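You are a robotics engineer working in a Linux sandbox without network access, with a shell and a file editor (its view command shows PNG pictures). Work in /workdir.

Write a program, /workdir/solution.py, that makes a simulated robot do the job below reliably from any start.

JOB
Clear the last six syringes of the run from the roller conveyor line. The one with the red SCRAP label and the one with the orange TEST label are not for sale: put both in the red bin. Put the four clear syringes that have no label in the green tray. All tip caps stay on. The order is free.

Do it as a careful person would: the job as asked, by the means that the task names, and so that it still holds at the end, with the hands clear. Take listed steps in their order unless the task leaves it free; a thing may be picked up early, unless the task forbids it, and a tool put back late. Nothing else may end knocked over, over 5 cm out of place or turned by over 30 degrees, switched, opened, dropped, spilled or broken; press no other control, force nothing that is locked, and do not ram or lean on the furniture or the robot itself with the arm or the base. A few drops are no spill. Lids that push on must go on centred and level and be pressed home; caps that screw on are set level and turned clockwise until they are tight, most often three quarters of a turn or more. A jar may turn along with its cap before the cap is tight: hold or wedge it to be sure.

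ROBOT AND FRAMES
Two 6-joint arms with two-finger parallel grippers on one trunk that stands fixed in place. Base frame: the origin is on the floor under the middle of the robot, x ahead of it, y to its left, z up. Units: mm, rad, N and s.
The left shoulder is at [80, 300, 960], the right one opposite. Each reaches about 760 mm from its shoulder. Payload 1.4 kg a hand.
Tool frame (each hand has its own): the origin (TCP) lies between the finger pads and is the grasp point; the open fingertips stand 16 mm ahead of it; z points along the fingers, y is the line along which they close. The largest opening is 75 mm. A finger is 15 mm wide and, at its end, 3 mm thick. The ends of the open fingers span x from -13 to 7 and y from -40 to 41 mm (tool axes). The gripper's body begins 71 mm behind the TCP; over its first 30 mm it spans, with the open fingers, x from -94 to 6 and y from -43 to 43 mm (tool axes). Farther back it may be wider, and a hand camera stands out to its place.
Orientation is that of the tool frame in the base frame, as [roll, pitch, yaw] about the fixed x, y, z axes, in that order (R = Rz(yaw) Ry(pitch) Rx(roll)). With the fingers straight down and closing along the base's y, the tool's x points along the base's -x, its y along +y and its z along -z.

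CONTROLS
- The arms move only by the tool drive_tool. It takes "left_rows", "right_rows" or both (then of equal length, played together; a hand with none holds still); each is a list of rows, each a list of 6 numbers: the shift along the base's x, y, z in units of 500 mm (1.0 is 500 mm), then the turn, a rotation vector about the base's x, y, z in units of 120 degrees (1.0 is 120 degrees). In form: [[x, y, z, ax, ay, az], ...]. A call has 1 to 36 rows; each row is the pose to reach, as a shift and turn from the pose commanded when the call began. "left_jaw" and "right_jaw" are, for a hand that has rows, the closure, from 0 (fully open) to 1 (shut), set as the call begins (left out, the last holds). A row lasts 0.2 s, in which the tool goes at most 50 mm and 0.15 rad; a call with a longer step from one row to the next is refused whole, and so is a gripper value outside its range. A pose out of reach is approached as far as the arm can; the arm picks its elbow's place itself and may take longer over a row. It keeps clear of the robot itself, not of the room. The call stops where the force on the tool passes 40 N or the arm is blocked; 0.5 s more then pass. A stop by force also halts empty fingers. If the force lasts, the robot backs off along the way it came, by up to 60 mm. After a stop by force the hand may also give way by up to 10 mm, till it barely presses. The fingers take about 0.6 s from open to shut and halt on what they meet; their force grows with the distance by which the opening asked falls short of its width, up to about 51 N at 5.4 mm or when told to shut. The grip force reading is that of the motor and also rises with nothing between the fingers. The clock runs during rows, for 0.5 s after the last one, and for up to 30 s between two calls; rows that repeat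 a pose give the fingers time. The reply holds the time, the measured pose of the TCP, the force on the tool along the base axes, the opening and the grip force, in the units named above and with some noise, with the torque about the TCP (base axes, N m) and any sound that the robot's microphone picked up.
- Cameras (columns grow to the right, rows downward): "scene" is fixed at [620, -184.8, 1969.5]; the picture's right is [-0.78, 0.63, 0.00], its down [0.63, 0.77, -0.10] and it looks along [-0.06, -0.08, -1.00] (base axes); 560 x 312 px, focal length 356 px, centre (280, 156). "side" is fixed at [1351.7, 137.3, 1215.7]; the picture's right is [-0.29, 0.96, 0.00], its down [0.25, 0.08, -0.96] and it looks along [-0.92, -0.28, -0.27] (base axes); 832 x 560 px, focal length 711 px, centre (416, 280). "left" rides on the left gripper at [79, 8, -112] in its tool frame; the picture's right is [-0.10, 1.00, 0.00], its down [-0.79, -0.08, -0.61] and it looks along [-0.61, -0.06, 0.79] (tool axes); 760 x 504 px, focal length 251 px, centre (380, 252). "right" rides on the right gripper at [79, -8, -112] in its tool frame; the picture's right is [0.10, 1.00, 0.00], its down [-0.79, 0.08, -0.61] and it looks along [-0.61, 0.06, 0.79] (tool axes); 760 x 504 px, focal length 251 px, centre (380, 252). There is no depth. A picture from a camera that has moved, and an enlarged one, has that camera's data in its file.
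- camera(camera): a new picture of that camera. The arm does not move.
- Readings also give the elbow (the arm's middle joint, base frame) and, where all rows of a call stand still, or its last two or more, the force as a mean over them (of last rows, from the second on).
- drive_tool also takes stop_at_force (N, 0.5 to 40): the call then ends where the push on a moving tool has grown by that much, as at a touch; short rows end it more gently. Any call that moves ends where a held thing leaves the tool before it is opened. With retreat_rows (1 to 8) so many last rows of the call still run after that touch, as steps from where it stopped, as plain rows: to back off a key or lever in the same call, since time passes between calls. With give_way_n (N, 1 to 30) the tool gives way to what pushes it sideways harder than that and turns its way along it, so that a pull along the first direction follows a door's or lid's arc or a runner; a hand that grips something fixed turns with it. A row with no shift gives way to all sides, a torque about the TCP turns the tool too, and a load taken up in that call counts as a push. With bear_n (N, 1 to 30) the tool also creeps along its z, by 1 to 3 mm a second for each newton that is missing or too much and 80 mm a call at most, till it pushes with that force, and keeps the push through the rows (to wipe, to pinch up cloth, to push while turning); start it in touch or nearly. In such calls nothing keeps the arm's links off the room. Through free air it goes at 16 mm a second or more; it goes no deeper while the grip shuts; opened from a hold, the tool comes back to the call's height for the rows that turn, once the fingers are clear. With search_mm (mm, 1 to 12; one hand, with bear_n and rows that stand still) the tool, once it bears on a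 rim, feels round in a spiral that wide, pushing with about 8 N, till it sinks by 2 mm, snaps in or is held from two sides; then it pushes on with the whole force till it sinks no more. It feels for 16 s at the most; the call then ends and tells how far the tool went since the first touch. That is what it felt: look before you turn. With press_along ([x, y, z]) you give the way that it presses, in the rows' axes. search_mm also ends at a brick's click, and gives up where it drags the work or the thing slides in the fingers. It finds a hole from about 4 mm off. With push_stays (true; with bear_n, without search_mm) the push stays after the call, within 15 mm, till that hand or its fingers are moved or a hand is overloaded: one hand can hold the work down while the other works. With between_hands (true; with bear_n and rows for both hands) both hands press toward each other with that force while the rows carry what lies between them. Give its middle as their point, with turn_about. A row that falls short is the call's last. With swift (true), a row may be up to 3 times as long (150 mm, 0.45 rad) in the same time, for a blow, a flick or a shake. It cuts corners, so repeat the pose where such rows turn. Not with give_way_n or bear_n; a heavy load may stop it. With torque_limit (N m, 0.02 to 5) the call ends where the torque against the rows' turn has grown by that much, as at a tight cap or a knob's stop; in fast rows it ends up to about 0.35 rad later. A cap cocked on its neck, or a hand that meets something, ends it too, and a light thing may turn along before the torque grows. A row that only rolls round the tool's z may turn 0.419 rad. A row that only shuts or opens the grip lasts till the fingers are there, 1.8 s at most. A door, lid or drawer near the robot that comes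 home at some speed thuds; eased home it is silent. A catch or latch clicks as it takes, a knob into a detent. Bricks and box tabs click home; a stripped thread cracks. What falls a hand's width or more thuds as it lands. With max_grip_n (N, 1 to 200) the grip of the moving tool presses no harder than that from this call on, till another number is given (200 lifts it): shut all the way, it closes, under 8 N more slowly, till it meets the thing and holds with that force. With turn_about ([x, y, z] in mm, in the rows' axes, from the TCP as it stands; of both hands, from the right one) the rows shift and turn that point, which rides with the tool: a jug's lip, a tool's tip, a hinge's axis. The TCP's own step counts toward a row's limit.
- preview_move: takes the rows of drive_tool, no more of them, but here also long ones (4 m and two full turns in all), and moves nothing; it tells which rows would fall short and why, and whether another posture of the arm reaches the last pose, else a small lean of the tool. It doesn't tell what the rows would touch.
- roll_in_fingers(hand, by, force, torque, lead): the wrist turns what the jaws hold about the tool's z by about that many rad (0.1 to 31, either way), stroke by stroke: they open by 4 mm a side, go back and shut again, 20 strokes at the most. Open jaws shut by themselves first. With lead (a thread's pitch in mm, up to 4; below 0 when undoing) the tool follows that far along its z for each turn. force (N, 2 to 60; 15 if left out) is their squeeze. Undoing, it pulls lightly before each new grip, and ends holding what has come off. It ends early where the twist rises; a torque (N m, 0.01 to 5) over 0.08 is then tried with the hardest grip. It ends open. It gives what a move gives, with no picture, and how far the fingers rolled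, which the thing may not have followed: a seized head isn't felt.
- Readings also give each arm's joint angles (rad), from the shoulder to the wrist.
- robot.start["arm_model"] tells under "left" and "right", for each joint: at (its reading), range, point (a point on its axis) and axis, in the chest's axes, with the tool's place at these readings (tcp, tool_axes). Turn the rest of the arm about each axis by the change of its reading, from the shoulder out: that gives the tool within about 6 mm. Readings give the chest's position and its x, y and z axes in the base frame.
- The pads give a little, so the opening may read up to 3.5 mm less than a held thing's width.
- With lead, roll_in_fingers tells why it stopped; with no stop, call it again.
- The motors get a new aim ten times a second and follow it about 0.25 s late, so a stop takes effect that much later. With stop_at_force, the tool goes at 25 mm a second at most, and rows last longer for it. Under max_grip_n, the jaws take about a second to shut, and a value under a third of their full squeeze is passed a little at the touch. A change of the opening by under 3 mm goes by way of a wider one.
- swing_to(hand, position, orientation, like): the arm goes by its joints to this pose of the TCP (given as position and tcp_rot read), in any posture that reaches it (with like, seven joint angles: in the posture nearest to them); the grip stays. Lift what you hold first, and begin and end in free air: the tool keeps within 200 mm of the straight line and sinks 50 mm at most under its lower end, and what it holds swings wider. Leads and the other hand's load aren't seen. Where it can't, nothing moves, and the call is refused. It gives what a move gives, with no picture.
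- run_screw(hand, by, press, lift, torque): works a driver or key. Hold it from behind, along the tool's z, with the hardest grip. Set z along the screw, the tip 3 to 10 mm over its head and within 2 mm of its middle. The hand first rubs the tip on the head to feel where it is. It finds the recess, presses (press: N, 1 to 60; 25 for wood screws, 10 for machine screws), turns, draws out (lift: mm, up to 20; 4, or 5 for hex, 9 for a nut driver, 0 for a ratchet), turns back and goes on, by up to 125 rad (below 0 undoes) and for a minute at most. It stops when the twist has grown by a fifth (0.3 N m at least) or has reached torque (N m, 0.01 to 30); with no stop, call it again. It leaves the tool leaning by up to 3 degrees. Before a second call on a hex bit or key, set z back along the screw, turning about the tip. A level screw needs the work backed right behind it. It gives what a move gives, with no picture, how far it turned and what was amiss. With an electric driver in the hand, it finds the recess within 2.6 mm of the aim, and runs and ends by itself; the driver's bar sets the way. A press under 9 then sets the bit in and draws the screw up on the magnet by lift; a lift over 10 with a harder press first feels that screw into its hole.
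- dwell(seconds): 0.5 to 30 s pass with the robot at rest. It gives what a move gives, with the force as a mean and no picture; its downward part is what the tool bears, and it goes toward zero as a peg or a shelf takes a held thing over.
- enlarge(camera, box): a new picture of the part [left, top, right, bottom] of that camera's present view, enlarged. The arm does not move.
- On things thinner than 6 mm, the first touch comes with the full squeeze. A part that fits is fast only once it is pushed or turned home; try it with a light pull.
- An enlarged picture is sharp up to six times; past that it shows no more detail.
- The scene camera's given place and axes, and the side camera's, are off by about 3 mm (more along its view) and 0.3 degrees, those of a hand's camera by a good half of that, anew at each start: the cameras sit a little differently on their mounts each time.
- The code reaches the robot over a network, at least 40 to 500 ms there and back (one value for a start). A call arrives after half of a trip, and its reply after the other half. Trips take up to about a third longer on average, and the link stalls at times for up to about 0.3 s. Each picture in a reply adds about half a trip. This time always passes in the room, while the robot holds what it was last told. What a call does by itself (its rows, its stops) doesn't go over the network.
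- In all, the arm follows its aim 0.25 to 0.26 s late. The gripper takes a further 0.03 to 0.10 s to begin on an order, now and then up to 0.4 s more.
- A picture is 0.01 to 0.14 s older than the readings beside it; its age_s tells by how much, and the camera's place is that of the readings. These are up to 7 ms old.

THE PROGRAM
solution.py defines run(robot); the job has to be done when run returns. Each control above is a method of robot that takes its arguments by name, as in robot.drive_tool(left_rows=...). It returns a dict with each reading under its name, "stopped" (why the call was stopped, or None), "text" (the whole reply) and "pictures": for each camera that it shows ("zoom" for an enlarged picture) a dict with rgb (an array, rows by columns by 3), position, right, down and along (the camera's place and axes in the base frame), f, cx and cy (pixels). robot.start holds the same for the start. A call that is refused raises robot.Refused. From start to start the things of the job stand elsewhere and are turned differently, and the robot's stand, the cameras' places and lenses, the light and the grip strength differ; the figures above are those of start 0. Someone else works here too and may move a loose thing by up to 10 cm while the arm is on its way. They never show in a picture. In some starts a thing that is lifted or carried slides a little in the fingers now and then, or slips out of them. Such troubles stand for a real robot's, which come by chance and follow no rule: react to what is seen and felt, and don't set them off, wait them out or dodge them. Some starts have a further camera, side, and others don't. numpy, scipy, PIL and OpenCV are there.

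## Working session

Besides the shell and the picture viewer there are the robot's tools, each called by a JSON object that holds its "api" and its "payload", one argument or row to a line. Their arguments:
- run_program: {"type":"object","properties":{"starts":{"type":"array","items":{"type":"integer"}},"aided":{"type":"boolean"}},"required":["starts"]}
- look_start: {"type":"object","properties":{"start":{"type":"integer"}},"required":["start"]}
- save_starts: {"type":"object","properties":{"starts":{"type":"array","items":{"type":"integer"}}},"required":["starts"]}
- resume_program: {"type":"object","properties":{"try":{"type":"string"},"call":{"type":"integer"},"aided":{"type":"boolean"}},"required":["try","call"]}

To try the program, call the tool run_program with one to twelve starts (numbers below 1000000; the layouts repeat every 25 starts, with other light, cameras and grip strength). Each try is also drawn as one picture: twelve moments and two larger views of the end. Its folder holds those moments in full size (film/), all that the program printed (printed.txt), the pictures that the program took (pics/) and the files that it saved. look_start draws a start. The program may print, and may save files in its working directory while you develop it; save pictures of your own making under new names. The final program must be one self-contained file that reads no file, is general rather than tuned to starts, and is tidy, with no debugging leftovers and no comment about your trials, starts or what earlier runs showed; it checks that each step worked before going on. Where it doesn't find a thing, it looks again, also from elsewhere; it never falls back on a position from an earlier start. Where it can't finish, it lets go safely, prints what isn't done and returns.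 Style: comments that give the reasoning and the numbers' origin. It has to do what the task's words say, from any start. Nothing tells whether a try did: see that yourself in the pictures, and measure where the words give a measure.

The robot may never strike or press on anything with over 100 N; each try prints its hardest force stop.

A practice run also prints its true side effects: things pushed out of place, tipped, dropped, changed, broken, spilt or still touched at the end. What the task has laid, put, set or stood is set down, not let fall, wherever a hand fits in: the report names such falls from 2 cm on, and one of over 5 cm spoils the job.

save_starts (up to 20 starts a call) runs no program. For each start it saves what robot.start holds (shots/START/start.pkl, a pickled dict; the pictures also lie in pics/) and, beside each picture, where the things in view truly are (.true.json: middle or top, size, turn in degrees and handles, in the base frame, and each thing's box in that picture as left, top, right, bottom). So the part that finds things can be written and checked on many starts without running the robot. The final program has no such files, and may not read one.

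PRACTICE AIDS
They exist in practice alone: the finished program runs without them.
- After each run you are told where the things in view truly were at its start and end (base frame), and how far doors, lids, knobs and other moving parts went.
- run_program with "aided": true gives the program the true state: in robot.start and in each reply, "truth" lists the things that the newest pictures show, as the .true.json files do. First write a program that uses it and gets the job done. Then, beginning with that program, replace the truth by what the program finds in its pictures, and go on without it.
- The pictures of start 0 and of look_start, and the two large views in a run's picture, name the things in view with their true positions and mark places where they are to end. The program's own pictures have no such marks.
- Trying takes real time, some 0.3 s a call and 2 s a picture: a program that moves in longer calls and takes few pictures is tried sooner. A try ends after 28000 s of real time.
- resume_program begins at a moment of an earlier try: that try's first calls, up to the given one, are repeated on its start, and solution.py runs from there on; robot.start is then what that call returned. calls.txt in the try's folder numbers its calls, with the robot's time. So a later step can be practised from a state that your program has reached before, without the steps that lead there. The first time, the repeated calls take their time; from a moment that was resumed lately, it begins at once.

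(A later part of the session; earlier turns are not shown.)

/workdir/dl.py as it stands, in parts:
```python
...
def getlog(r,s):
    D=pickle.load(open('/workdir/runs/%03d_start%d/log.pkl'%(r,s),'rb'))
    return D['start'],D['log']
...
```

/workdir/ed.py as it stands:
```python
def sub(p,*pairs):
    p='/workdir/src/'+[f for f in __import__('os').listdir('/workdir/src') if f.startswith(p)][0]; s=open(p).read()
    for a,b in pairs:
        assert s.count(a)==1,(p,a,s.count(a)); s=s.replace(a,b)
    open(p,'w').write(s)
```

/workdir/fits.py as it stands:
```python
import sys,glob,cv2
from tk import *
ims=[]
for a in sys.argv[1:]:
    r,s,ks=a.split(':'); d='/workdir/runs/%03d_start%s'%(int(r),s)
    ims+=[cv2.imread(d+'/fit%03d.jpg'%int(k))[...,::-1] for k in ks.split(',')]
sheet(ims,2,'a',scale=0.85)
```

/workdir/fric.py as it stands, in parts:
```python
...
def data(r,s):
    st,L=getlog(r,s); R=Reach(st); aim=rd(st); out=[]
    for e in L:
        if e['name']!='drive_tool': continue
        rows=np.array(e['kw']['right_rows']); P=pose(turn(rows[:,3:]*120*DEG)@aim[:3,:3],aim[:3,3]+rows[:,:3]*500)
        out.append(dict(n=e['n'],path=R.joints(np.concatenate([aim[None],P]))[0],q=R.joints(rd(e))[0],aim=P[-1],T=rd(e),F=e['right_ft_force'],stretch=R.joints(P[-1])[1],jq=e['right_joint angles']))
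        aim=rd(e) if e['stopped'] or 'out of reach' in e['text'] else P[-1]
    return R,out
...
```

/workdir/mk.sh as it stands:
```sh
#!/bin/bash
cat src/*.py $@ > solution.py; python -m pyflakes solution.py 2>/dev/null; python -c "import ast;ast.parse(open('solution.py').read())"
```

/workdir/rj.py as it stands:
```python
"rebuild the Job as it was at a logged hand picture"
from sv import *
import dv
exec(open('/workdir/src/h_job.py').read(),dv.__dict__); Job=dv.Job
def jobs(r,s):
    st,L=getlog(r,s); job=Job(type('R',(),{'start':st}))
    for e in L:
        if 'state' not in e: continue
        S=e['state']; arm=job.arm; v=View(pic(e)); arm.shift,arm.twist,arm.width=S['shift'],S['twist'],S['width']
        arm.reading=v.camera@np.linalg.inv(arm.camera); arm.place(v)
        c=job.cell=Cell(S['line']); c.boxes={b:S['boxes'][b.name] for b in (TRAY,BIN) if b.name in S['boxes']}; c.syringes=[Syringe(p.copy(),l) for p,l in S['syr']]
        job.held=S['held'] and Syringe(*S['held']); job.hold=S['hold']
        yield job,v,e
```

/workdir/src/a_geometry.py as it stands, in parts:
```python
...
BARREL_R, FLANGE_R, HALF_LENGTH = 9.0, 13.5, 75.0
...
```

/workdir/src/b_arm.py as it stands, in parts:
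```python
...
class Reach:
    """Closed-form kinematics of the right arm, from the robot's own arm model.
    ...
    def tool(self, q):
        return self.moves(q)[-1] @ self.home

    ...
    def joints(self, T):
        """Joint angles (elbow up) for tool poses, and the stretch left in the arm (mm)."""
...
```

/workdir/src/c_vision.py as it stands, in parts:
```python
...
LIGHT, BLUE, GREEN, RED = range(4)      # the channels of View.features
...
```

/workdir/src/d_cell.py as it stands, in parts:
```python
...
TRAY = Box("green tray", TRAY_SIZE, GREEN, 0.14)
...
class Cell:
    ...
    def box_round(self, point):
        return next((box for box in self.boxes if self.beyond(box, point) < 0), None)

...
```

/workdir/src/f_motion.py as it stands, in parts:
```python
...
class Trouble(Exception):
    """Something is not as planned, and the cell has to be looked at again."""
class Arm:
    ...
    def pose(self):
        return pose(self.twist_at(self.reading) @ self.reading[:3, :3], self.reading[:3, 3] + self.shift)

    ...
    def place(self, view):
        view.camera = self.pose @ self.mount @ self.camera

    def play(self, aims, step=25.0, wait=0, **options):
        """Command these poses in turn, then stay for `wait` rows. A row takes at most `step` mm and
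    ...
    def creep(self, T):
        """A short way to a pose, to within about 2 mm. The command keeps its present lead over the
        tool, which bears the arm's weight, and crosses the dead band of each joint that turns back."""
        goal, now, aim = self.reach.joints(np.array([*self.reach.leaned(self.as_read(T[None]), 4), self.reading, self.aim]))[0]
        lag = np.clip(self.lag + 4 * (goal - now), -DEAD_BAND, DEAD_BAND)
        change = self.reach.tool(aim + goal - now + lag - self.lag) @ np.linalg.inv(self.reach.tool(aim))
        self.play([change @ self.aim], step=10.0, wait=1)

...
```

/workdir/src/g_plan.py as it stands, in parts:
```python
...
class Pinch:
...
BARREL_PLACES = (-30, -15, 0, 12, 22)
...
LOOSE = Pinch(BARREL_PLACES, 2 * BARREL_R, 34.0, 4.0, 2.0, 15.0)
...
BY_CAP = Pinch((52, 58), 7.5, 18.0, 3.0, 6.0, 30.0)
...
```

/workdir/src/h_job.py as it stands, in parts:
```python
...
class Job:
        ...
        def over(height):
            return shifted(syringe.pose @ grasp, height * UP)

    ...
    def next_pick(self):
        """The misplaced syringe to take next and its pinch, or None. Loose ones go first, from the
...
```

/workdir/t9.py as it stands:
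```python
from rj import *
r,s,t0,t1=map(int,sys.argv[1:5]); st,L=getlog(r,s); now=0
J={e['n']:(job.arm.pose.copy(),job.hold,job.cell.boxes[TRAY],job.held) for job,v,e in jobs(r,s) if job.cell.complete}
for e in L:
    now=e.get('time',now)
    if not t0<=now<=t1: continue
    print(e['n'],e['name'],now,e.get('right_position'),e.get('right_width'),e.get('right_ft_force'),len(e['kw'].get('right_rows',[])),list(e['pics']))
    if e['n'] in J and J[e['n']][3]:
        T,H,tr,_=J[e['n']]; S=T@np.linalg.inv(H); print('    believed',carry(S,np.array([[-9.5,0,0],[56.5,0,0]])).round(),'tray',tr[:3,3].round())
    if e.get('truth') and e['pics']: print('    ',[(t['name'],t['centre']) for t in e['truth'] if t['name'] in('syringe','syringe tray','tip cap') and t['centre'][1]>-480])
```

```bash
cd /workdir; grep -v fit_from runs/018_start1/notes.txt | awk '$1>=301 && $1<=330' | grep -v -e 'fit -' -e spot -e search_syr | cut -c1-110; grep -v fit_from runs/018_start25/notes.txt | awk '$1>=563 && $1<=588' | grep -v -e 'fit -' -e spot -e search_syr | cut -c1-110
```

```text
301.8 survey 6 [(633.0, -325.0, 89), (630.0, -177.0, 0)]
301.8 chose -30 15 yaw 0 roll -15 cost 63
301.8 --- [ 531. -567.  898.] False 18.0
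301.8 chose -30 15 yaw 0 roll -15 cost 63
312.7  fit 271 sight* 0.80 0.44 [ 1.  -8.5 -4.3] [-0.4  0.2  0.1]
312.7 grasp [98. 12. 15.] -32.0 8.0
316.9 down [-1.4  0.  -5.6]
318.6 down [-1.  -1.6  1.3]
320.6  fit 278 sight* 0.78 0.38 [ 3.6 -0.2  3.5] [ 0.7 -0.2 -0.3]
320.6  fit 279 sight_syringe* 0.91 0.44 [-0.2 -0.2  0.2] [-0.5  0.2  0.5]
322.3  fit 280 sight* 0.78 0.40 [ 1.  -0.4  0.1] [ 0.5 -0.  -0. ]
322.3  fit 281 sight_syringe* 0.93 0.56 [-0.1  0.1  0.2] [-0.4  0.2  0.2]
326.5 pressed [-0.5 -1.2  7. ]
329.3 shut 0.1 [-0.6 -1.9 10. ]
329.3 TROUBLE the syringe is not between the fingers
563.9 survey 6 [(684.0, -81.0, 24), (571.0, 48.0, 45)]
563.9 chose 22 -45 yaw 0 roll -15 cost 51
563.9 --- [ 640. -480.  898.] False 18.0
563.9 chose 22 -45 yaw 0 roll -15 cost 51
573.7  fit 347 sight* 0.91 0.48 [ 4.9 -1.  -3.9] [ 0.6 -0.6 -0.6]
573.7 grasp [-67. -39. -15.] 29.0 14.0
578.1 down [-0.1 -0.9  0.8]
579.7 down [-0.3  0.2 -9.3]
581.4  fit 350 sight* 0.89 0.47 [0.8 0.2 2.5] [-0.2 -0.2 -0.2]
581.4  fit 351 sight_syringe* 0.99 0.97 [0.  0.6 0.3] [0.3 0.1 0. ]
584.6 pressed [-0.2 -1.2 -2.2]
587.1 shut 0.0 [ 1.7 -2.1  6. ]
587.1 TROUBLE the syringe is not between the fingers
```

```bash
cd /workdir; python fits.py 18:1:280,281 18:25:350,351; python t9.py 18 25 579 600 | cut -c1-260; python t9.py 18 1 320 341 | cut -c1-200
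```

```text
440 drive_tool 579.7 [635.6, -460.4, 935.5] 34.1 [-2.7, 0.1, -0.9] 5 []
441 drive_tool 581.4 [635.6, -460.7, 942.7] 34.1 [14.3, -1.4, 0.8] 5 []
442 camera 581.4 None None None 0 ['right']
     [('syringe tray', [685.0, -86.0, 872.0]), ('syringe', [688.0, -66.0, 876.0]), ('syringe', [698.0, -138.0, 882.0]), ('syringe', [701.0, -92.0, 877.0]), ('tip cap', [634.0, -429.0, 904.0]), ('tip cap', [639.0, -168.0, 884.0]), ('tip cap', [514.0, 24.0, 872.
443 drive_tool 583.2 [638.0, -458.7, 928.9] 34.1 [8.2, -0.8, 1.3] 5 []
444 drive_tool 584.6 [636.6, -461.1, 917.5] 34.1 [7.0, -0.4, 1.3] 4 []
445 drive_tool 587.1 [638.5, -462.0, 925.7] 0.0 [6.0, -1.1, 2.0] 5 []
446 drive_tool 588.9 [637.9, -462.3, 924.2] 25.1 [1.5, 0.2, -0.4] 5 []
447 drive_tool 591.4 [638.7, -462.0, 978.1] 25.1 [-10.0, 1.7, -3.7] 9 []
448 drive_tool 595.8 [490.9, -344.5, 993.7] 25.1 [4.8, -0.7, 1.6] 19 []
449 drive_tool 599.9 [215.9, -121.7, 1025.4] 25.1 [-2.1, -2.9, -3.8] 18 []
450 camera 599.9 None None None 0 ['scene']
     [('syringe tray', [685.0, -86.0, 872.0]), ('syringe', [688.0, -66.0, 876.0]), ('syringe', [698.0, -138.0, 882.0]), ('syringe', [701.0, -92.0, 877.0]), ('tip cap', [514.0, 24.0, 872.0]), ('tip cap', [545.0, -4.0, 872.0]), ('tip cap', [628.0, -93.0, 873.0])
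451 enlarge 599.9 None None None 0 ['zoom']
     [('syringe tray', [685.0, -86.0, 872.0]), ('syringe', [688.0, -66.0, 876.0]), ('syringe', [698.0, -138.0, 882.0]), ('syringe', [700.0, -91.0, 877.0]), ('tip cap', [514.0, 24.0, 872.0]), ('tip cap', [545.0, -4.0, 872.0]), ('tip cap', [628.0, -93.0, 873.0])
452 enlarge 599.9 None None None 0 ['zoom']
     [('syringe tray', [685.0, -86.0, 872.0]), ('syringe', [688.0, -66.0, 876.0]), ('syringe', [698.0, -138.0, 882.0]), ('syringe', [701.0, -92.0, 877.0]), ('tip cap', [514.0, 24.0, 872.0]), ('tip cap', [545.0, -4.0, 872.0]), ('tip cap', [628.0, -93.0, 873.0])
453 enlarge 599.9 None None None 0 ['zoom']
     [('syringe tray', [685.0, -86.0, 872.0]), ('syringe', [688.0, -66.0, 876.0]), ('syringe', [698.0, -138.0, 882.0]), ('syringe', [701.0, -92.0, 877.0]), ('tip cap', [514.0, 24.0, 872.0]), ('tip cap', [545.0, -4.0, 872.0]), ('tip cap', [628.0, -93.0, 873.0])
454 enlarge 599.9 None None None 0 ['zoom']
     [('syringe tray', [685.0, -86.0, 872.0]), ('syringe', [688.0, -66.0, 876.0]), ('syringe', [698.0, -138.0, 882.0]), ('syringe', [701.0, -92.0, 877.0]), ('tip cap', [514.0, 24.0, 872.0]), ('tip cap', [545.0, -4.0, 872.0]), ('tip cap', [628.0, -93.0, 873.0])
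455 enlarge 599.9 None None None 0 ['zoom']
     [('syringe tray', [685.0, -86.0, 872.0]), ('syringe', [688.0, -66.0, 876.0]), ('syringe', [698.0, -138.0, 882.0]), ('syringe', [700.0, -91.0, 877.0]), ('tip cap', [514.0, 24.0, 872.0]), ('tip cap', [545.0, -4.0, 872.0]), ('tip cap', [628.0, -93.0, 873.0])
456 enlarge 599.9 None None None 0 ['zoom']
     [('syringe tray', [685.0, -86.0, 872.0]), ('syringe', [688.0, -66.0, 876.0]), ('syringe', [698.0, -138.0, 882.0]), ('syringe', [700.0, -91.0, 877.0]), ('tip cap', [514.0, 24.0, 872.0]), ('tip cap', [545.0, -4.0, 872.0]), ('tip cap', [628.0, -93.0, 873.0])
457 enlarge 599.9 None None None 0 ['zoom']
     [('syringe tray', [685.0, -86.0, 872.0]), ('syringe', [688.0, -66.0, 876.0]), ('syringe', [698.0, -138.0, 882.0]), ('syringe', [701.0, -92.0, 877.0]), ('tip cap', [514.0, 24.0, 872.0]), ('tip cap', [545.0, -4.0, 872.0]), ('tip cap', [628.0, -93.0, 873.0])
189 drive_tool 320.6 [519.3, -595.2, 922.6] 33.9 [4.9, -2.6, 2.2] 6 []
190 camera 320.6 None None None 0 ['right']
     [('syringe', [591.0, -313.0, 883.0]), ('syringe tray', [636.0, -345.0, 870.0]), ('syringe', [650.0, -334.0, 875.0]), ('tip cap', [589.0, -378.0, 870.0]), ('tip cap', [651.0, -400.0, 872.0])]
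191 drive_tool 322.3 [524.1, -596.7, 920.1] 33.9 [1.1, -0.9, -0.1] 2 []
192 camera 322.3 None None None 0 ['right']
     [('syringe', [591.0, -313.0, 883.0]), ('syringe tray', [636.0, -345.0, 870.0]), ('syringe', [650.0, -334.0, 875.0]), ('tip cap', [589.0, -378.0, 870.0]), ('tip cap', [651.0, -400.0, 872.0])]
193 drive_tool 323.9 [522.1, -594.3, 915.9] 33.9 [-4.3, 2.0, 0.0] 2 []
194 drive_tool 326.5 [523.0, -597.3, 913.9] 33.9 [-7.8, 3.7, -2.7] 9 []
195 drive_tool 329.3 [522.9, -598.0, 916.9] 0.1 [0.1, 0.1, 0.1] 5 []
196 drive_tool 331.2 [523.4, -598.4, 918.8] 24.7 [-0.7, 0.6, 0.5] 5 []
197 drive_tool 333.0 [523.2, -597.8, 965.2] 24.7 [-8.0, 3.0, -4.6] 5 []
198 drive_tool 340.4 [217.2, -115.9, 1012.2] 24.7 [-1.0, -0.8, -0.7] 33 []
199 camera 340.4 None None None 0 ['scene']
     [('syringe', [591.0, -313.0, 883.0]), ('syringe tray', [636.0, -345.0, 870.0]), ('syringe', [650.0, -334.0, 875.0]), ('tip cap', [574.0, -167.0, 872.0])]
200 enlarge 340.4 None None None 0 ['zoom']
     [('syringe', [591.0, -313.0, 883.0]), ('syringe tray', [636.0, -345.0, 870.0]), ('syringe', [650.0, -334.0, 875.0]), ('tip cap', [574.0, -167.0, 872.0])]
201 enlarge 340.4 None None None 0 ['zoom']
     [('syringe', [591.0, -313.0, 883.0]), ('syringe tray', [636.0, -345.0, 870.0]), ('syringe', [650.0, -334.0, 875.0]), ('tip cap', [574.0, -167.0, 872.0])]
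202 enlarge 340.4 None None None 0 ['zoom']
     [('syringe', [591.0, -313.0, 883.0]), ('syringe tray', [636.0, -345.0, 870.0]), ('syringe', [650.0, -334.0, 875.0]), ('tip cap', [574.0, -167.0, 872.0])]
203 enlarge 340.4 None None None 0 ['zoom']
     [('syringe', [591.0, -313.0, 883.0]), ('syringe tray', [636.0, -345.0, 870.0]), ('syringe', [650.0, -334.0, 875.0]), ('tip cap', [574.0, -167.0, 872.0])]
204 enlarge 340.4 None None None 0 ['zoom']
     [('syringe', [591.0, -313.0, 883.0]), ('syringe tray', [636.0, -345.0, 870.0]), ('syringe', [650.0, -334.0, 875.0]), ('tip cap', [574.0, -167.0, 872.0])]
205 enlarge 340.4 None None None 0 ['zoom']
     [('syringe', [591.0, -313.0, 883.0]), ('syringe tray', [636.0, -345.0, 870.0]), ('syringe', [650.0, -334.0, 875.0]), ('tip cap', [574.0, -167.0, 872.0])]
206 enlarge 340.4 None None None 0 ['zoom']
     [('syringe', [591.0, -313.0, 883.0]), ('syringe tray', [636.0, -345.0, 870.0]), ('syringe', [650.0, -334.0, 875.0]), ('tip cap', [574.0, -167.0, 872.0])]
```

View /workdir/view/a.png

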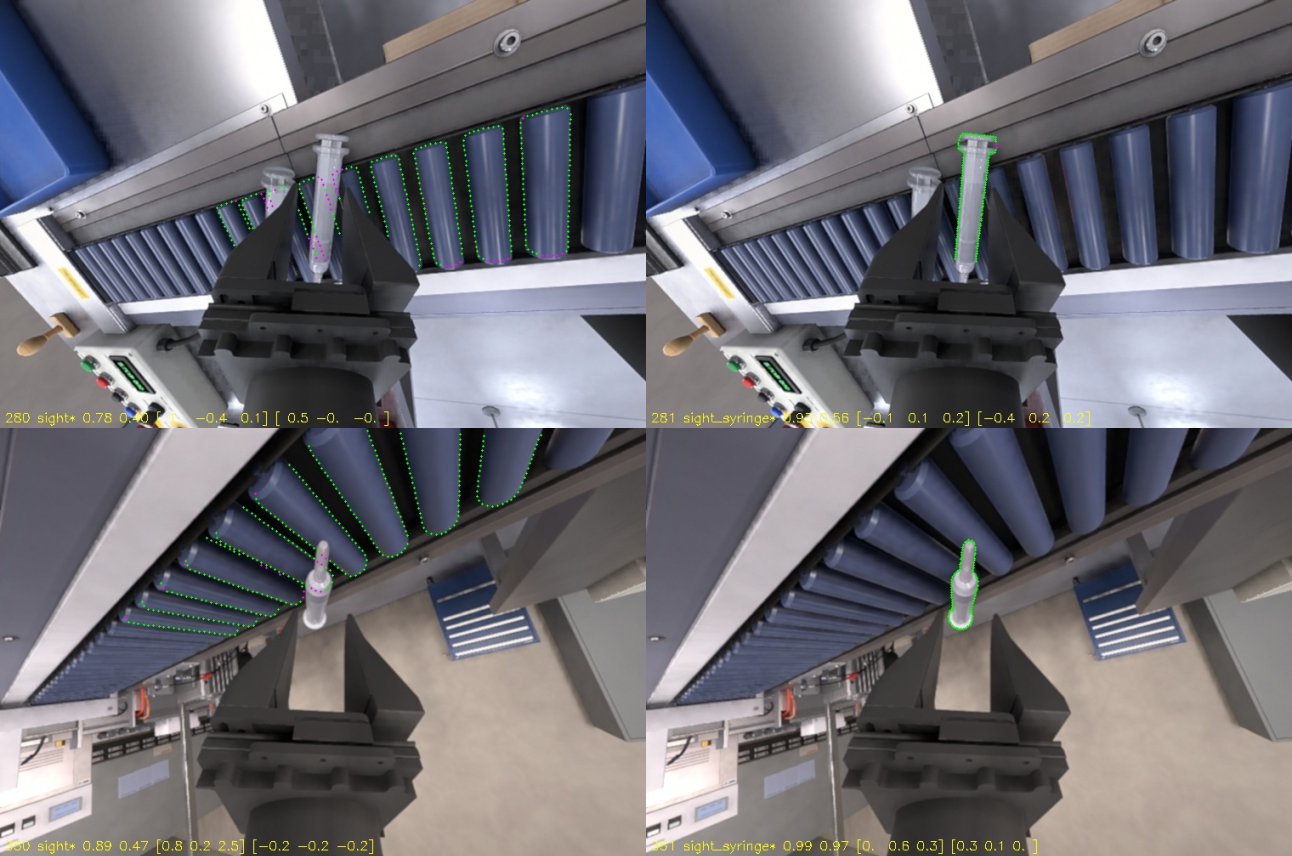

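```bash
cd /workdir; python - <<'E'
from rj import *
np.set_printoptions(suppress=True,precision=1,linewidth=200)
for r,s,t0,t1 in ((18,25,581,589),(18,25,275,285),(18,25,205,214),(18,25,236,242),(18,1,322,330)):
    st,L=getlog(r,s); R=Reach(st); now=0; print()
    for e in L:
        now=e.get('time',now)
        if t0<=now<=t1 and e['name']=='drive_tool':
            rows=np.array(e['kw']['right_rows']); q=np.array(e['right_joint angles'])
            print(e['n'],now,len(rows),rows[-1,:3]*500,rows[-1,3:]*120,'->',e['right_position'],e['right_width'],e['right_ft_force'],np.round(q*100)/1,'stretch %.1f'%R.joints(rd(e))[1],'|',e['text'][:150].split('time')[0].replace('\n',' '))
E
```

```text
441 581.4 5 [ 0.8 -1.1 16.7] [-0.5 -2.5 -0.8] -> [635.6, -460.7, 942.7] 34.1 [14.3, -1.4, 0.8] [-19. 103.   0.  54. 106. 211. 123.] stretch 6.0 | 
443 583.2 5 [  2.3   2.7 -13.9] [-0.3  0.4  0.3] -> [638.0, -458.7, 928.9] 34.1 [8.2, -0.8, 1.3] [-19. 102.   0.  62.  99. 211. 124.] stretch 9.7 | 
444 584.6 4 [ -1.7  -3.6 -11.1] [-0.1  0.4 -0.2] -> [636.6, -461.1, 917.5] 34.1 [7.0, -0.4, 1.3] [-19. 101.   0.  67.  95. 211. 124.] stretch 12.3 | 
445 587.1 5 [0. 0. 0.] [0. 0. 0.] -> [638.5, -462.0, 925.7] 0.0 [6.0, -1.1, 2.0] [-19. 100.   0.  67.  95. 212. 123.] stretch 12.1 | 
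446 588.9 5 [0. 0. 0.] [0. 0. 0.] -> [637.9, -462.3, 924.2] 25.1 [1.5, 0.2, -0.4] [-19. 100.   0.  68.  94. 212. 123.] stretch 12.6 | 

214 275.5 7 [ 1.1 -0.4 -2.8] [-0.  -0.5  0.1] -> [631.4, -453.4, 928.6] 34.1 [9.4, -1.2, 1.5] [-17. 107.   0.  50. 113. 216. 136.] stretch 4.7 | 
216 276.9 3 [ 3.6  1.4 12.3] [-0.7 -1.6 -0.1] -> [635.6, -453.2, 941.0] 34.1 [12.6, -1.4, 1.5] [-16. 106.   0.  49. 112. 217. 136.] stretch 4.0 | 
218 278.4 4 [ -4.2   3.4 -26.1] [1.2 3.3 0.2] -> [630.8, -451.4, 928.6] 34.1 [5.6, -1.0, 1.4] [-16. 108.   0.  48. 115. 216. 137.] stretch 4.1 | 
220 280.0 4 [ 2.1  0.5 -5.7] [-0.3  0.1  0.5] -> [632.5, -450.6, 914.8] 34.1 [-1.0, -0.1, 0.7] [-16. 108.   0.  53. 111. 216. 136.] stretch 5.5 | 
221 281.4 4 [ 2.   0.1 15.8] [ 0.1 -2.5 -0.7] -> [634.1, -450.8, 924.7] 34.1 [13.2, -1.6, 0.5] [-16. 107.   0.  52. 111. 216. 137.] stretch 5.3 | 
222 283.9 5 [0. 0. 0.] [0. 0. 0.] -> [634.5, -450.6, 929.8] 0.0 [-4.1, 0.1, -1.7] [-16. 105.   0.  54. 110. 216. 137.] stretch 5.8 | 

168 205.3 12 [ -0.9   4.4 -15.6] [0.3 5.3 0.1] -> [718.6, -271.6, 943.7] 18.6 [-9.5, -1.9, -2.2] [  9. 109.   0.  52.  71. 195.  89.] stretch 5.4 | 
169 207.1 6 [ -1.   -1.4 -17.5] [-0.2  0.9 -0.6] -> [716.0, -272.5, 920.6] 18.6 [-8.4, -1.3, -1.5] [  9. 111.   0.  56.  69. 195.  89.] stretch 6.8 | 
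171 208.4 3 [6.1 1.8 8.5] [ 0.5 -1.9  0.1] -> [720.6, -271.1, 928.6] 18.6 [-6.2, -0.8, -0.8] [  9. 111.   0.  55.  68. 195.  89.] stretch 6.1 | 
173 210.0 4 [ -2.8  -0.2 -14.3] [-0.2  1.1 -0.3] -> [719.9, -271.2, 906.9] 18.7 [-8.0, -0.3, -2.2] [  9. 111.   0.  62.  62. 195.  89.] stretch 9.1 | 
174 211.4 4 [ 0.9  1.  11. ] [ 0.4 -1.9  0. ] -> [720.1, -270.3, 912.4] 18.6 [8.8, 1.5, 0.3] [  9. 108.   0.  66.  59. 195.  90.] stretch 11.6 | 
175 213.5 5 [0. 0. 0.] [0. 0. 0.] -> [721.4, -270.0, 920.7] 0.0 [6.1, 1.1, 0.5] [  9. 108.   0.  66.  59. 196.  90.] stretch 11.5 | 

189 236.1 4 [ -3.9   0.5 -16.9] [-0.3  4.4  0.1] -> [717.7, -270.3, 943.7] 18.0 [4.4, 0.4, 1.2] [  8. 102.   0.  69.  59. 192.  91.] stretch 13.4 | 
190 237.2 3 [ -1.   -2.2 -18.6] [-0.   1.1 -0.4] -> [717.1, -271.1, 930.2] 18.0 [0.0, 0.3, 0.9] [  8. 103.   0.  71.  58. 193.  91.] stretch 14.4 | 
192 238.6 3 [  0.7   0.1 -12.8] [0.3 0.1 0. ] -> [716.4, -271.6, 912.8] 18.0 [-0.8, 0.3, 1.8] [  8. 103.   0.  76.  53. 192.  91.] stretch 17.1 | 
193 239.8 3 [ 2.6 -0.3  4.6] [ 0.  -2.   0.2] -> [720.5, -272.1, 907.6] 18.0 [8.5, 0.3, 0.6] [  8. 103.   0.  81.  47. 193.  91.] stretch 20.3 | 
194 241.7 5 [0. 0. 0.] [0. 0. 0.] -> [720.2, -272.3, 907.3] 7.5 [6.0, 0.5, 0.7] [  8. 102.   0.  82.  45. 193.  91.] stretch 21.8 | 

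191 322.3 2 [ 6.3 -2.1  0.7] [-0.5 -1.2  0.9] -> [524.1, -596.7, 920.1] 33.9 [1.1, -0.9, -0.1] [ -42.  109.    0.   49.  136.  180. -155.] stretch 4.0 | 
193 323.9 2 [-2.5  1.6 -4.6] [0.6 1.1 0.2] -> [522.1, -594.3, 915.9] 33.9 [-4.3, 2.0, 0.0] [ -42.  112.    0.   43.  141.  179. -155.] stretch 2.4 | 
194 326.5 9 [ 0.2 -5.1 -0.4] [-1.2 -1.1 -0.5] -> [523.0, -597.3, 913.9] 33.9 [-7.8, 3.7, -2.7] [ -43.  104.    0.   61.  128.  179. -155.] stretch 8.7 | 
195 329.3 5 [0. 0. 0.] [0. 0. 0.] -> [522.9, -598.0, 916.9] 0.1 [0.1, 0.1, 0.1] [ -43.  103.    0.   61.  127.  180. -155.] stretch 8.9 | 
```

```bash
cd /workdir; grep -v fit_from runs/018_start25/notes.txt | awk '$1>=70.8 && $1<=82' | grep -v -e 'fit -' -e spot | cut -c1-110;  grep -e chose -e shut -e TROUBLE -e '---' -e CALL -e 'survey [0-9]' runs/018_start23/notes.txt | grep -v chose | cut -c1-90
```

```text
 70.8 survey 6 [(682.0, -83.0, 25), (571.0, 48.0, 45)]
 70.8 chose 22 -45 yaw 0 roll 15 cost 68
 70.8 --- [ 688. -141.  880.] False 18.0
 70.8 chose 22 -45 yaw 0 roll 15 cost 68
 78.2  fit 25 sight* 0.97 0.90 [-0.1 -4.3  1.6] [0.1 0.2 0.3]
 78.2  fit 26 search_syringe* 0.71 0.47 [-1.5 -0.4  0.4] [ 0.5 -0.9  0.3]
 78.2  fit 27 search_syringe* 0.28 0.02 [3.1 0.6 0.3] [ 0.  -0.  -4.3]
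 78.2  fit 28 search_syringe* 0.69 0.37 [-3.5 -2.6  0.7] [-1.2  2.2  0.4]
 78.2  fit 29 search_syringe* 0.23 0.06 [4.2 0.3 0.9] [-1.6  3.  -5.8]
 78.2  fit 30 search_syringe* 0.73 0.50 [7.8 4.7 0.7] [ 0.3 -0.6  0.4]
 78.2  fit 31 search_syringe* 0.17 0.02 [ 4.5  3.  -0.9] [-0.   0.  -8.2]
 78.2 grasp [ 15. -42.  15.] 29.0 45.0
 79.7 down [-2.1 -1.4 -7.6]
 80.7 down [1.1 0.6 4.2]
 81.9  fit 32 sight* 0.89 0.42 [ 0.4 -0.2  1.2] [0.2 0.  0.1]
 81.9  fit 33 sight_syringe* 0.48 0.39 [-0.4 -0.1 -0.1] [ 0.1 -0.3  0.2]
 81.9 TROUBLE a syringe is not where it was
  4.7 survey 6 [(653.0, -327.0, 108), (645.0, -108.0, 86)]
  4.7 --- [ 563. -553.  890.] False 18.0
 35.0 shut 16.8 [-0.7 -1.1  1.9]
 43.1 CALL drop [ 590. -394.  973.]
 44.7 CALL 23 None heard: thud, thud
 47.4 TROUBLE dev drop
 57.4 survey 5 [(653.0, -327.0, 108), (645.0, -108.0, 86)]
 68.3 survey 5 [(653.0, -327.0, 108), (645.0, -108.0, 86)]
 78.5 survey 6 [(653.0, -327.0, 108), (645.0, -108.0, 86)]
 78.5 --- [ 499. -548.  890.] True 18.0
 98.3 shut 17.0 [ 2.1 -1.9  1. ]
102.4 CALL drop [ 501. -557.  943.]
107.3 TROUBLE dev drop
122.3 survey 5 [(653.0, -327.0, 108), (645.0, -108.0, 86)]
133.0 survey 5 [(653.0, -327.0, 108), (645.0, -108.0, 86)]
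143.2 survey 6 [(653.0, -327.0, 108), (645.0, -108.0, 86)]
143.2 --- [ 499. -548.  890.] True 18.0
163.8 shut 16.9 [-0.3 -2.7  0.6]
205.0 survey 5 [(653.0, -327.0, 108), (645.0, -108.0, 86)]
215.9 survey 5 [(653.0, -327.0, 108), (645.0, -108.0, 86)]
226.4 survey 6 [(653.0, -327.0, 108), (645.0, -108.0, 86)]
226.4 --- [ 436. -553.  890.] False 18.0
246.1 shut 17.2 [ 0.1 -1.6  0.9]
252.8 CALL drop [ 571. -570.  956.]
254.6 CALL 140 None heard: thud
257.4 TROUBLE dev drop
268.3 survey 5 [(653.0, -327.0, 108), (645.0, -108.0, 86)]
279.4 survey 5 [(653.0, -327.0, 108), (645.0, -108.0, 86)]
290.1 survey 6 [(653.0, -327.0, 108), (645.0, -108.0, 86)]
290.1 --- [ 531. -564.  890.] False 18.0
309.3 shut 16.9 [ 1.6 -1.9  1.7]
316.4 CALL drop [ 579. -488.  949.]
318.2 CALL 176 None heard: thud
321.2 TROUBLE dev drop
330.9 survey 5 [(653.0, -327.0, 108), (645.0, -108.0, 86)]
342.3 survey 5 [(653.0, -327.0, 108), (645.0, -108.0, 86)]
353.2 survey 6 [(653.0, -327.0, 108), (645.0, -108.0, 86)]
353.2 --- [ 643. -492.  897.] False 18.0
362.3 TROUBLE a syringe is not where it was
375.0 survey 5 [(653.0, -327.0, 108), (645.0, -108.0, 86)]
386.5 survey 5 [(653.0, -327.0, 108), (645.0, -108.0, 86)]
397.4 survey 6 [(653.0, -327.0, 108), (645.0, -108.0, 86)]
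397.4 --- [ 643. -498.  895.] False 18.0
406.6 TROUBLE a syringe is not where it was
418.9 survey 5 [(653.0, -327.0, 108), (645.0, -108.0, 86)]
430.3 survey 5 [(653.0, -327.0, 108), (645.0, -108.0, 86)]
440.8 survey 6 [(653.0, -327.0, 108), (645.0, -108.0, 86)]
440.8 --- [ 621. -459.  895.] False 18.0
449.2 TROUBLE a syringe is not where it was
460.7 survey 5 [(653.0, -327.0, 108), (645.0, -108.0, 86)]
471.9 survey 5 [(653.0, -327.0, 108), (645.0, -108.0, 86)]
482.5 survey 6 [(653.0, -327.0, 108), (645.0, -108.0, 86)]
482.5 --- [ 621. -459.  895.] False 18.0
504.9 shut 17.1 [-0.5  1.7 -5.7]
526.2 survey 5 [(653.0, -327.0, 108), (645.0, -108.0, 86)]
537.6 survey 5 [(653.0, -327.0, 108), (645.0, -108.0, 86)]
548.0 survey 6 [(653.0, -327.0, 108), (645.0, -108.0, 86)]
548.0 --- [ 372. -552.  890.] False 18.0
566.3 shut 16.7 [-0.4 -1.3 -0.2]
596.5 survey 5 [(653.0, -327.0, 108), (645.0, -108.0, 86)]
607.8 survey 5 [(653.0, -327.0, 108), (645.0, -108.0, 86)]
618.2 survey 6 [(653.0, -327.0, 108), (645.0, -108.0, 86)]
618.2 --- [ 309. -552.  890.] False 18.0
636.8 shut 17.0 [-0.3  0.1 -0.3]
647.6 CALL drop [ 586. -456.  965.]
649.5 CALL 365 None heard: thud
652.3 TROUBLE dev drop
662.4 survey 5 [(653.0, -327.0, 108), (645.0, -108.0, 86)]
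673.9 survey 5 [(653.0, -327.0, 108), (645.0, -108.0, 86)]
684.5 survey 6 [(653.0, -327.0, 108), (645.0, -108.0, 86)]
684.5 --- [ 562. -460.  894.] False 18.0
706.7 TROUBLE something is in the way of the hand
718.8 survey 5 [(653.0, -327.0, 108), (645.0, -108.0, 86)]
730.5 survey 5 [(653.0, -327.0, 108), (645.0, -108.0, 86)]
741.5 survey 6 [(653.0, -327.0, 108), (645.0, -108.0, 86)]
741.5 --- [ 562. -460.  894.] False 18.0
754.5 TROUBLE a syringe is not where it was
765.2 survey 5 [(653.0, -327.0, 108), (645.0, -108.0, 86)]
776.7 survey 6 [(653.0, -327.0, 108), (645.0, -108.0, 86)]
776.7 --- [ 642. -435.  894.] False 18.0
800.9 TROUBLE a syringe is not where it was
814.3 survey 5 [(653.0, -327.0, 108), (645.0, -108.0, 86)]
825.7 survey 5 [(653.0, -327.0, 108), (645.0, -108.0, 86)]
836.5 survey 6 [(653.0, -327.0, 108), (645.0, -108.0, 86)]
836.5 --- [ 669. -189.  873.] False 18.0
843.3 TROUBLE a syringe is not where it was
853.2 survey 5 [(653.0, -327.0, 108), (672.0, -102.0, 97)]
864.5 survey 5 [(653.0, -327.0, 108), (672.0, -102.0, 97)]
875.3 survey 6 [(653.0, -327.0, 108), (672.0, -102.0, 97)]
875.3 --- [ 583. -356.  890.] False 18.0
905.9 shut 0.0 [ 1.6 -1.4  3. ]
905.9 TROUBLE the syringe is not between the fingers
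919.5 survey 6 [(653.0, -327.0, 108), (672.0, -102.0, 97)]
919.5 --- [ 591. -439.  892.] False 18.0
943.9 TROUBLE a syringe is not where it was
957.3 survey 5 [(653.0, -327.0, 108), (672.0, -102.0, 97)]
969.3 survey 5 [(653.0, -327.0, 108), (672.0, -102.0, 97)]
980.6 survey 5 [(653.0, -327.0, 108), (672.0, -102.0, 97)]
986.1 survey 6 [(653.0, -327.0, 108), (672.0, -102.0, 97)]
986.1 --- [ 615. -213.  937.] True 18.0
993.5 TROUBLE a syringe is not where it was
1004.8 survey 5 [(653.0, -327.0, 108), (672.0, -102.0, 97)]
1016.5 survey 5 [(653.0, -327.0, 108), (672.0, -102.0, 97)]
1027.6 survey 6 [(653.0, -327.0, 108), (672.0, -102.0, 97)]
1027.6 --- [ 576. -349.  871.] False 18.0
1043.7 TROUBLE the fingers cannot get at a syringe
1054.7 survey 5 [(653.0, -327.0, 108), (672.0, -102.0, 97)]
1066.5 survey 5 [(653.0, -327.0, 108), (672.0, -102.0, 97)]
1077.4 survey 6 [(653.0, -327.0, 108), (672.0, -102.0, 97)]
1077.4 --- [ 564. -334.  889.] False 18.0
1086.2 TROUBLE a syringe is not where it was
1099.9 survey 5 [(653.0, -327.0, 108), (672.0, -102.0, 97)]
1111.9 survey 6 [(653.0, -327.0, 108), (672.0, -102.0, 97)]
```

```bash
cd /workdir; python fits.py 18:25:30,33
```

```text
(no output)
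```

View /workdir/view/a.png

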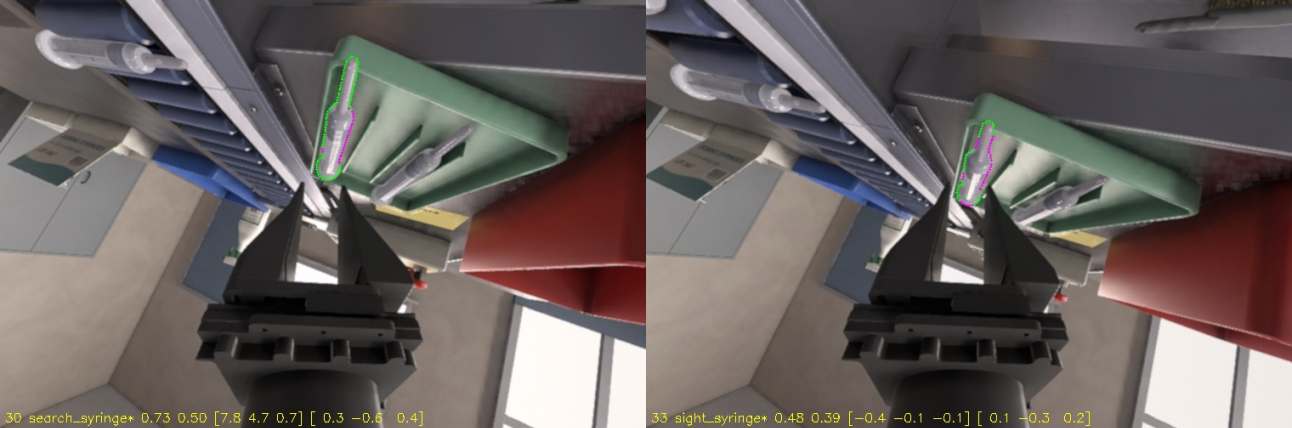

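```bash
cd /workdir; python - <<'E'
from ed import sub
sub('c',('''    # Red is much less green than grey is, so the bin's outline would pass for the tray's. Nothing
    # counts as less green than the table, which lies one tint below the tray.
    green = profile[..., GREEN]
    np.maximum(green, min(np.percentile(green, 90) - TRAY.tint, -0.03), out=green)
''','''    if np.any((edges.channel == GREEN) & (edges.gain > 0)):
        # Red is much less green than grey is, so the bin's outline would pass for the tray's.
        # Nothing counts as less green than the table, which lies one tint below the tray.
        green = profile[..., GREEN]
        np.maximum(green, min(np.percentile(green, 90) - TRAY.tint, -0.03), out=green)
'''))
sub('g',('''LOOSE = Pinch(BARREL_PLACES, 2 * BARREL_R, 34.0, 4.0, 2.0, 15.0)
IN_TRAY = Pinch(BARREL_PLACES, 2 * BARREL_R, 25.0, 4.0, 2.0, 15.0)''','''LOOSE = Pinch((-48, *BARREL_PLACES), 2 * BARREL_R, 32.0, 4.0, 4.0, 22.5)
IN_TRAY = Pinch((-48, *BARREL_PLACES), 2 * BARREL_R, 25.0, 4.0, 3.0, 15.0)'''),
('''    cost = np.where(fair, cost + lift''','''    cost = np.where(fair & (lift < LONGEST_FALL), cost + lift'''),
('''HOVER = 45.0 ''','''LONGEST_FALL = 45.0     # mm; the job allows 50
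HOVER = 45.0 '''))
sub('h',('''        if support < 0.55:
            raise Trouble("a syringe is not where it was")''','''        # Glare may bleach the ground along one whole side of it.
        if support < (0.55 if rough else 0.4):
            raise Trouble("a syringe is not where it was")'''),
('''        arm.creep(over(9))
        arm.creep(over(-pinch.press))
''','''        # From here on the hand only sinks: turning back across the joints' dead band overshoots.
        for height in (9, -pinch.press, -pinch.press):
            if arm.pose[2, 3] > over(height)[2, 3] + (pinch.press + 3 if height < 0 else 0):
                arm.creep(over(height))
'''),
('''    def next_pick(self):
        """The misplaced syringe to take next and its pinch, or None. Loose ones go first, from the
        top; then those by the tray, so that none is carried over another. What was missed twice
        waits; so does a fetch by the cap, which needs free valleys."""''','''    def next_pick(self, troubles):
        """The misplaced syringe to take next and its pinch, or None. Loose ones go first, from the
        top, unless they keep making trouble; then those by the tray, so that none is carried over
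        another. What was missed twice waits; so does a fetch by the cap, which needs free valleys."""'''),
('''                ways, rank = (IN_TRAY if cell.box_round(place) is TRAY else LOOSE,), -place[2]
''','''                ways = (IN_TRAY,) if cell.box_round(place) is TRAY else (LOOSE, BY_CAP)
                rank = (0 if troubles < 2 else 5000) - place[2]
'''),
('self.next_pick()','self.next_pick(troubles)'))
E
grep -n "only sinks" -A6 src/h_job.py
```

```text
222:        # From here on the hand only sinks: turning back across the joints' dead band overshoots.
223-        for height in (9, -pinch.press, -pinch.press):
224-            if arm.pose[2, 3] > over(height)[2, 3] + (pinch.press + 3 if height < 0 else 0):
225-                arm.creep(over(height))
226-        note("pressed", (arm.pose[:3, 3] - over(0)[:3, 3]).round(1))
227-        self.pinch = pinch
228-        arm.grip(0)
```

```bash
cd /workdir; python - <<'E'
from ed import sub
sub('h',('''        # From here on the hand only sinks: turning back across the joints' dead band overshoots.
        for height in (9, -pinch.press, -pinch.press):
            if arm.pose[2, 3] > over(height)[2, 3] + (pinch.press + 3 if height < 0 else 0):
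                arm.creep(over(height))
''','''        arm.creep(over(9))
        # Press once, unless the hand has sunk that far by itself, and again if it hangs high.
        for enough in (2 - pinch.press, 3):
            if arm.pose[2, 3] > over(enough)[2, 3]:
                arm.creep(over(-pinch.press))
'''))
sub('f',('''        change = self.reach.tool(aim + goal - now + lag - self.lag) @ np.linalg.inv(self.reach.tool(aim))
        self.play([change @ self.aim], step=10.0, wait=1)''','''        command = self.reach.tool(aim + goal - now + lag - self.lag) @ np.linalg.inv(self.reach.tool(aim)) @ self.aim
        if T[2, 3] < self.pose[2, 3] - 2:
            # Near full stretch the shoulder turns up as the tool sinks; that must not lift the tool.
            command[2, 3] = min(command[2, 3], self.aim[2, 3])
        self.play([command], step=10.0, wait=1)'''))
E
./mk.sh dev.py
```

```text
(no output)
```

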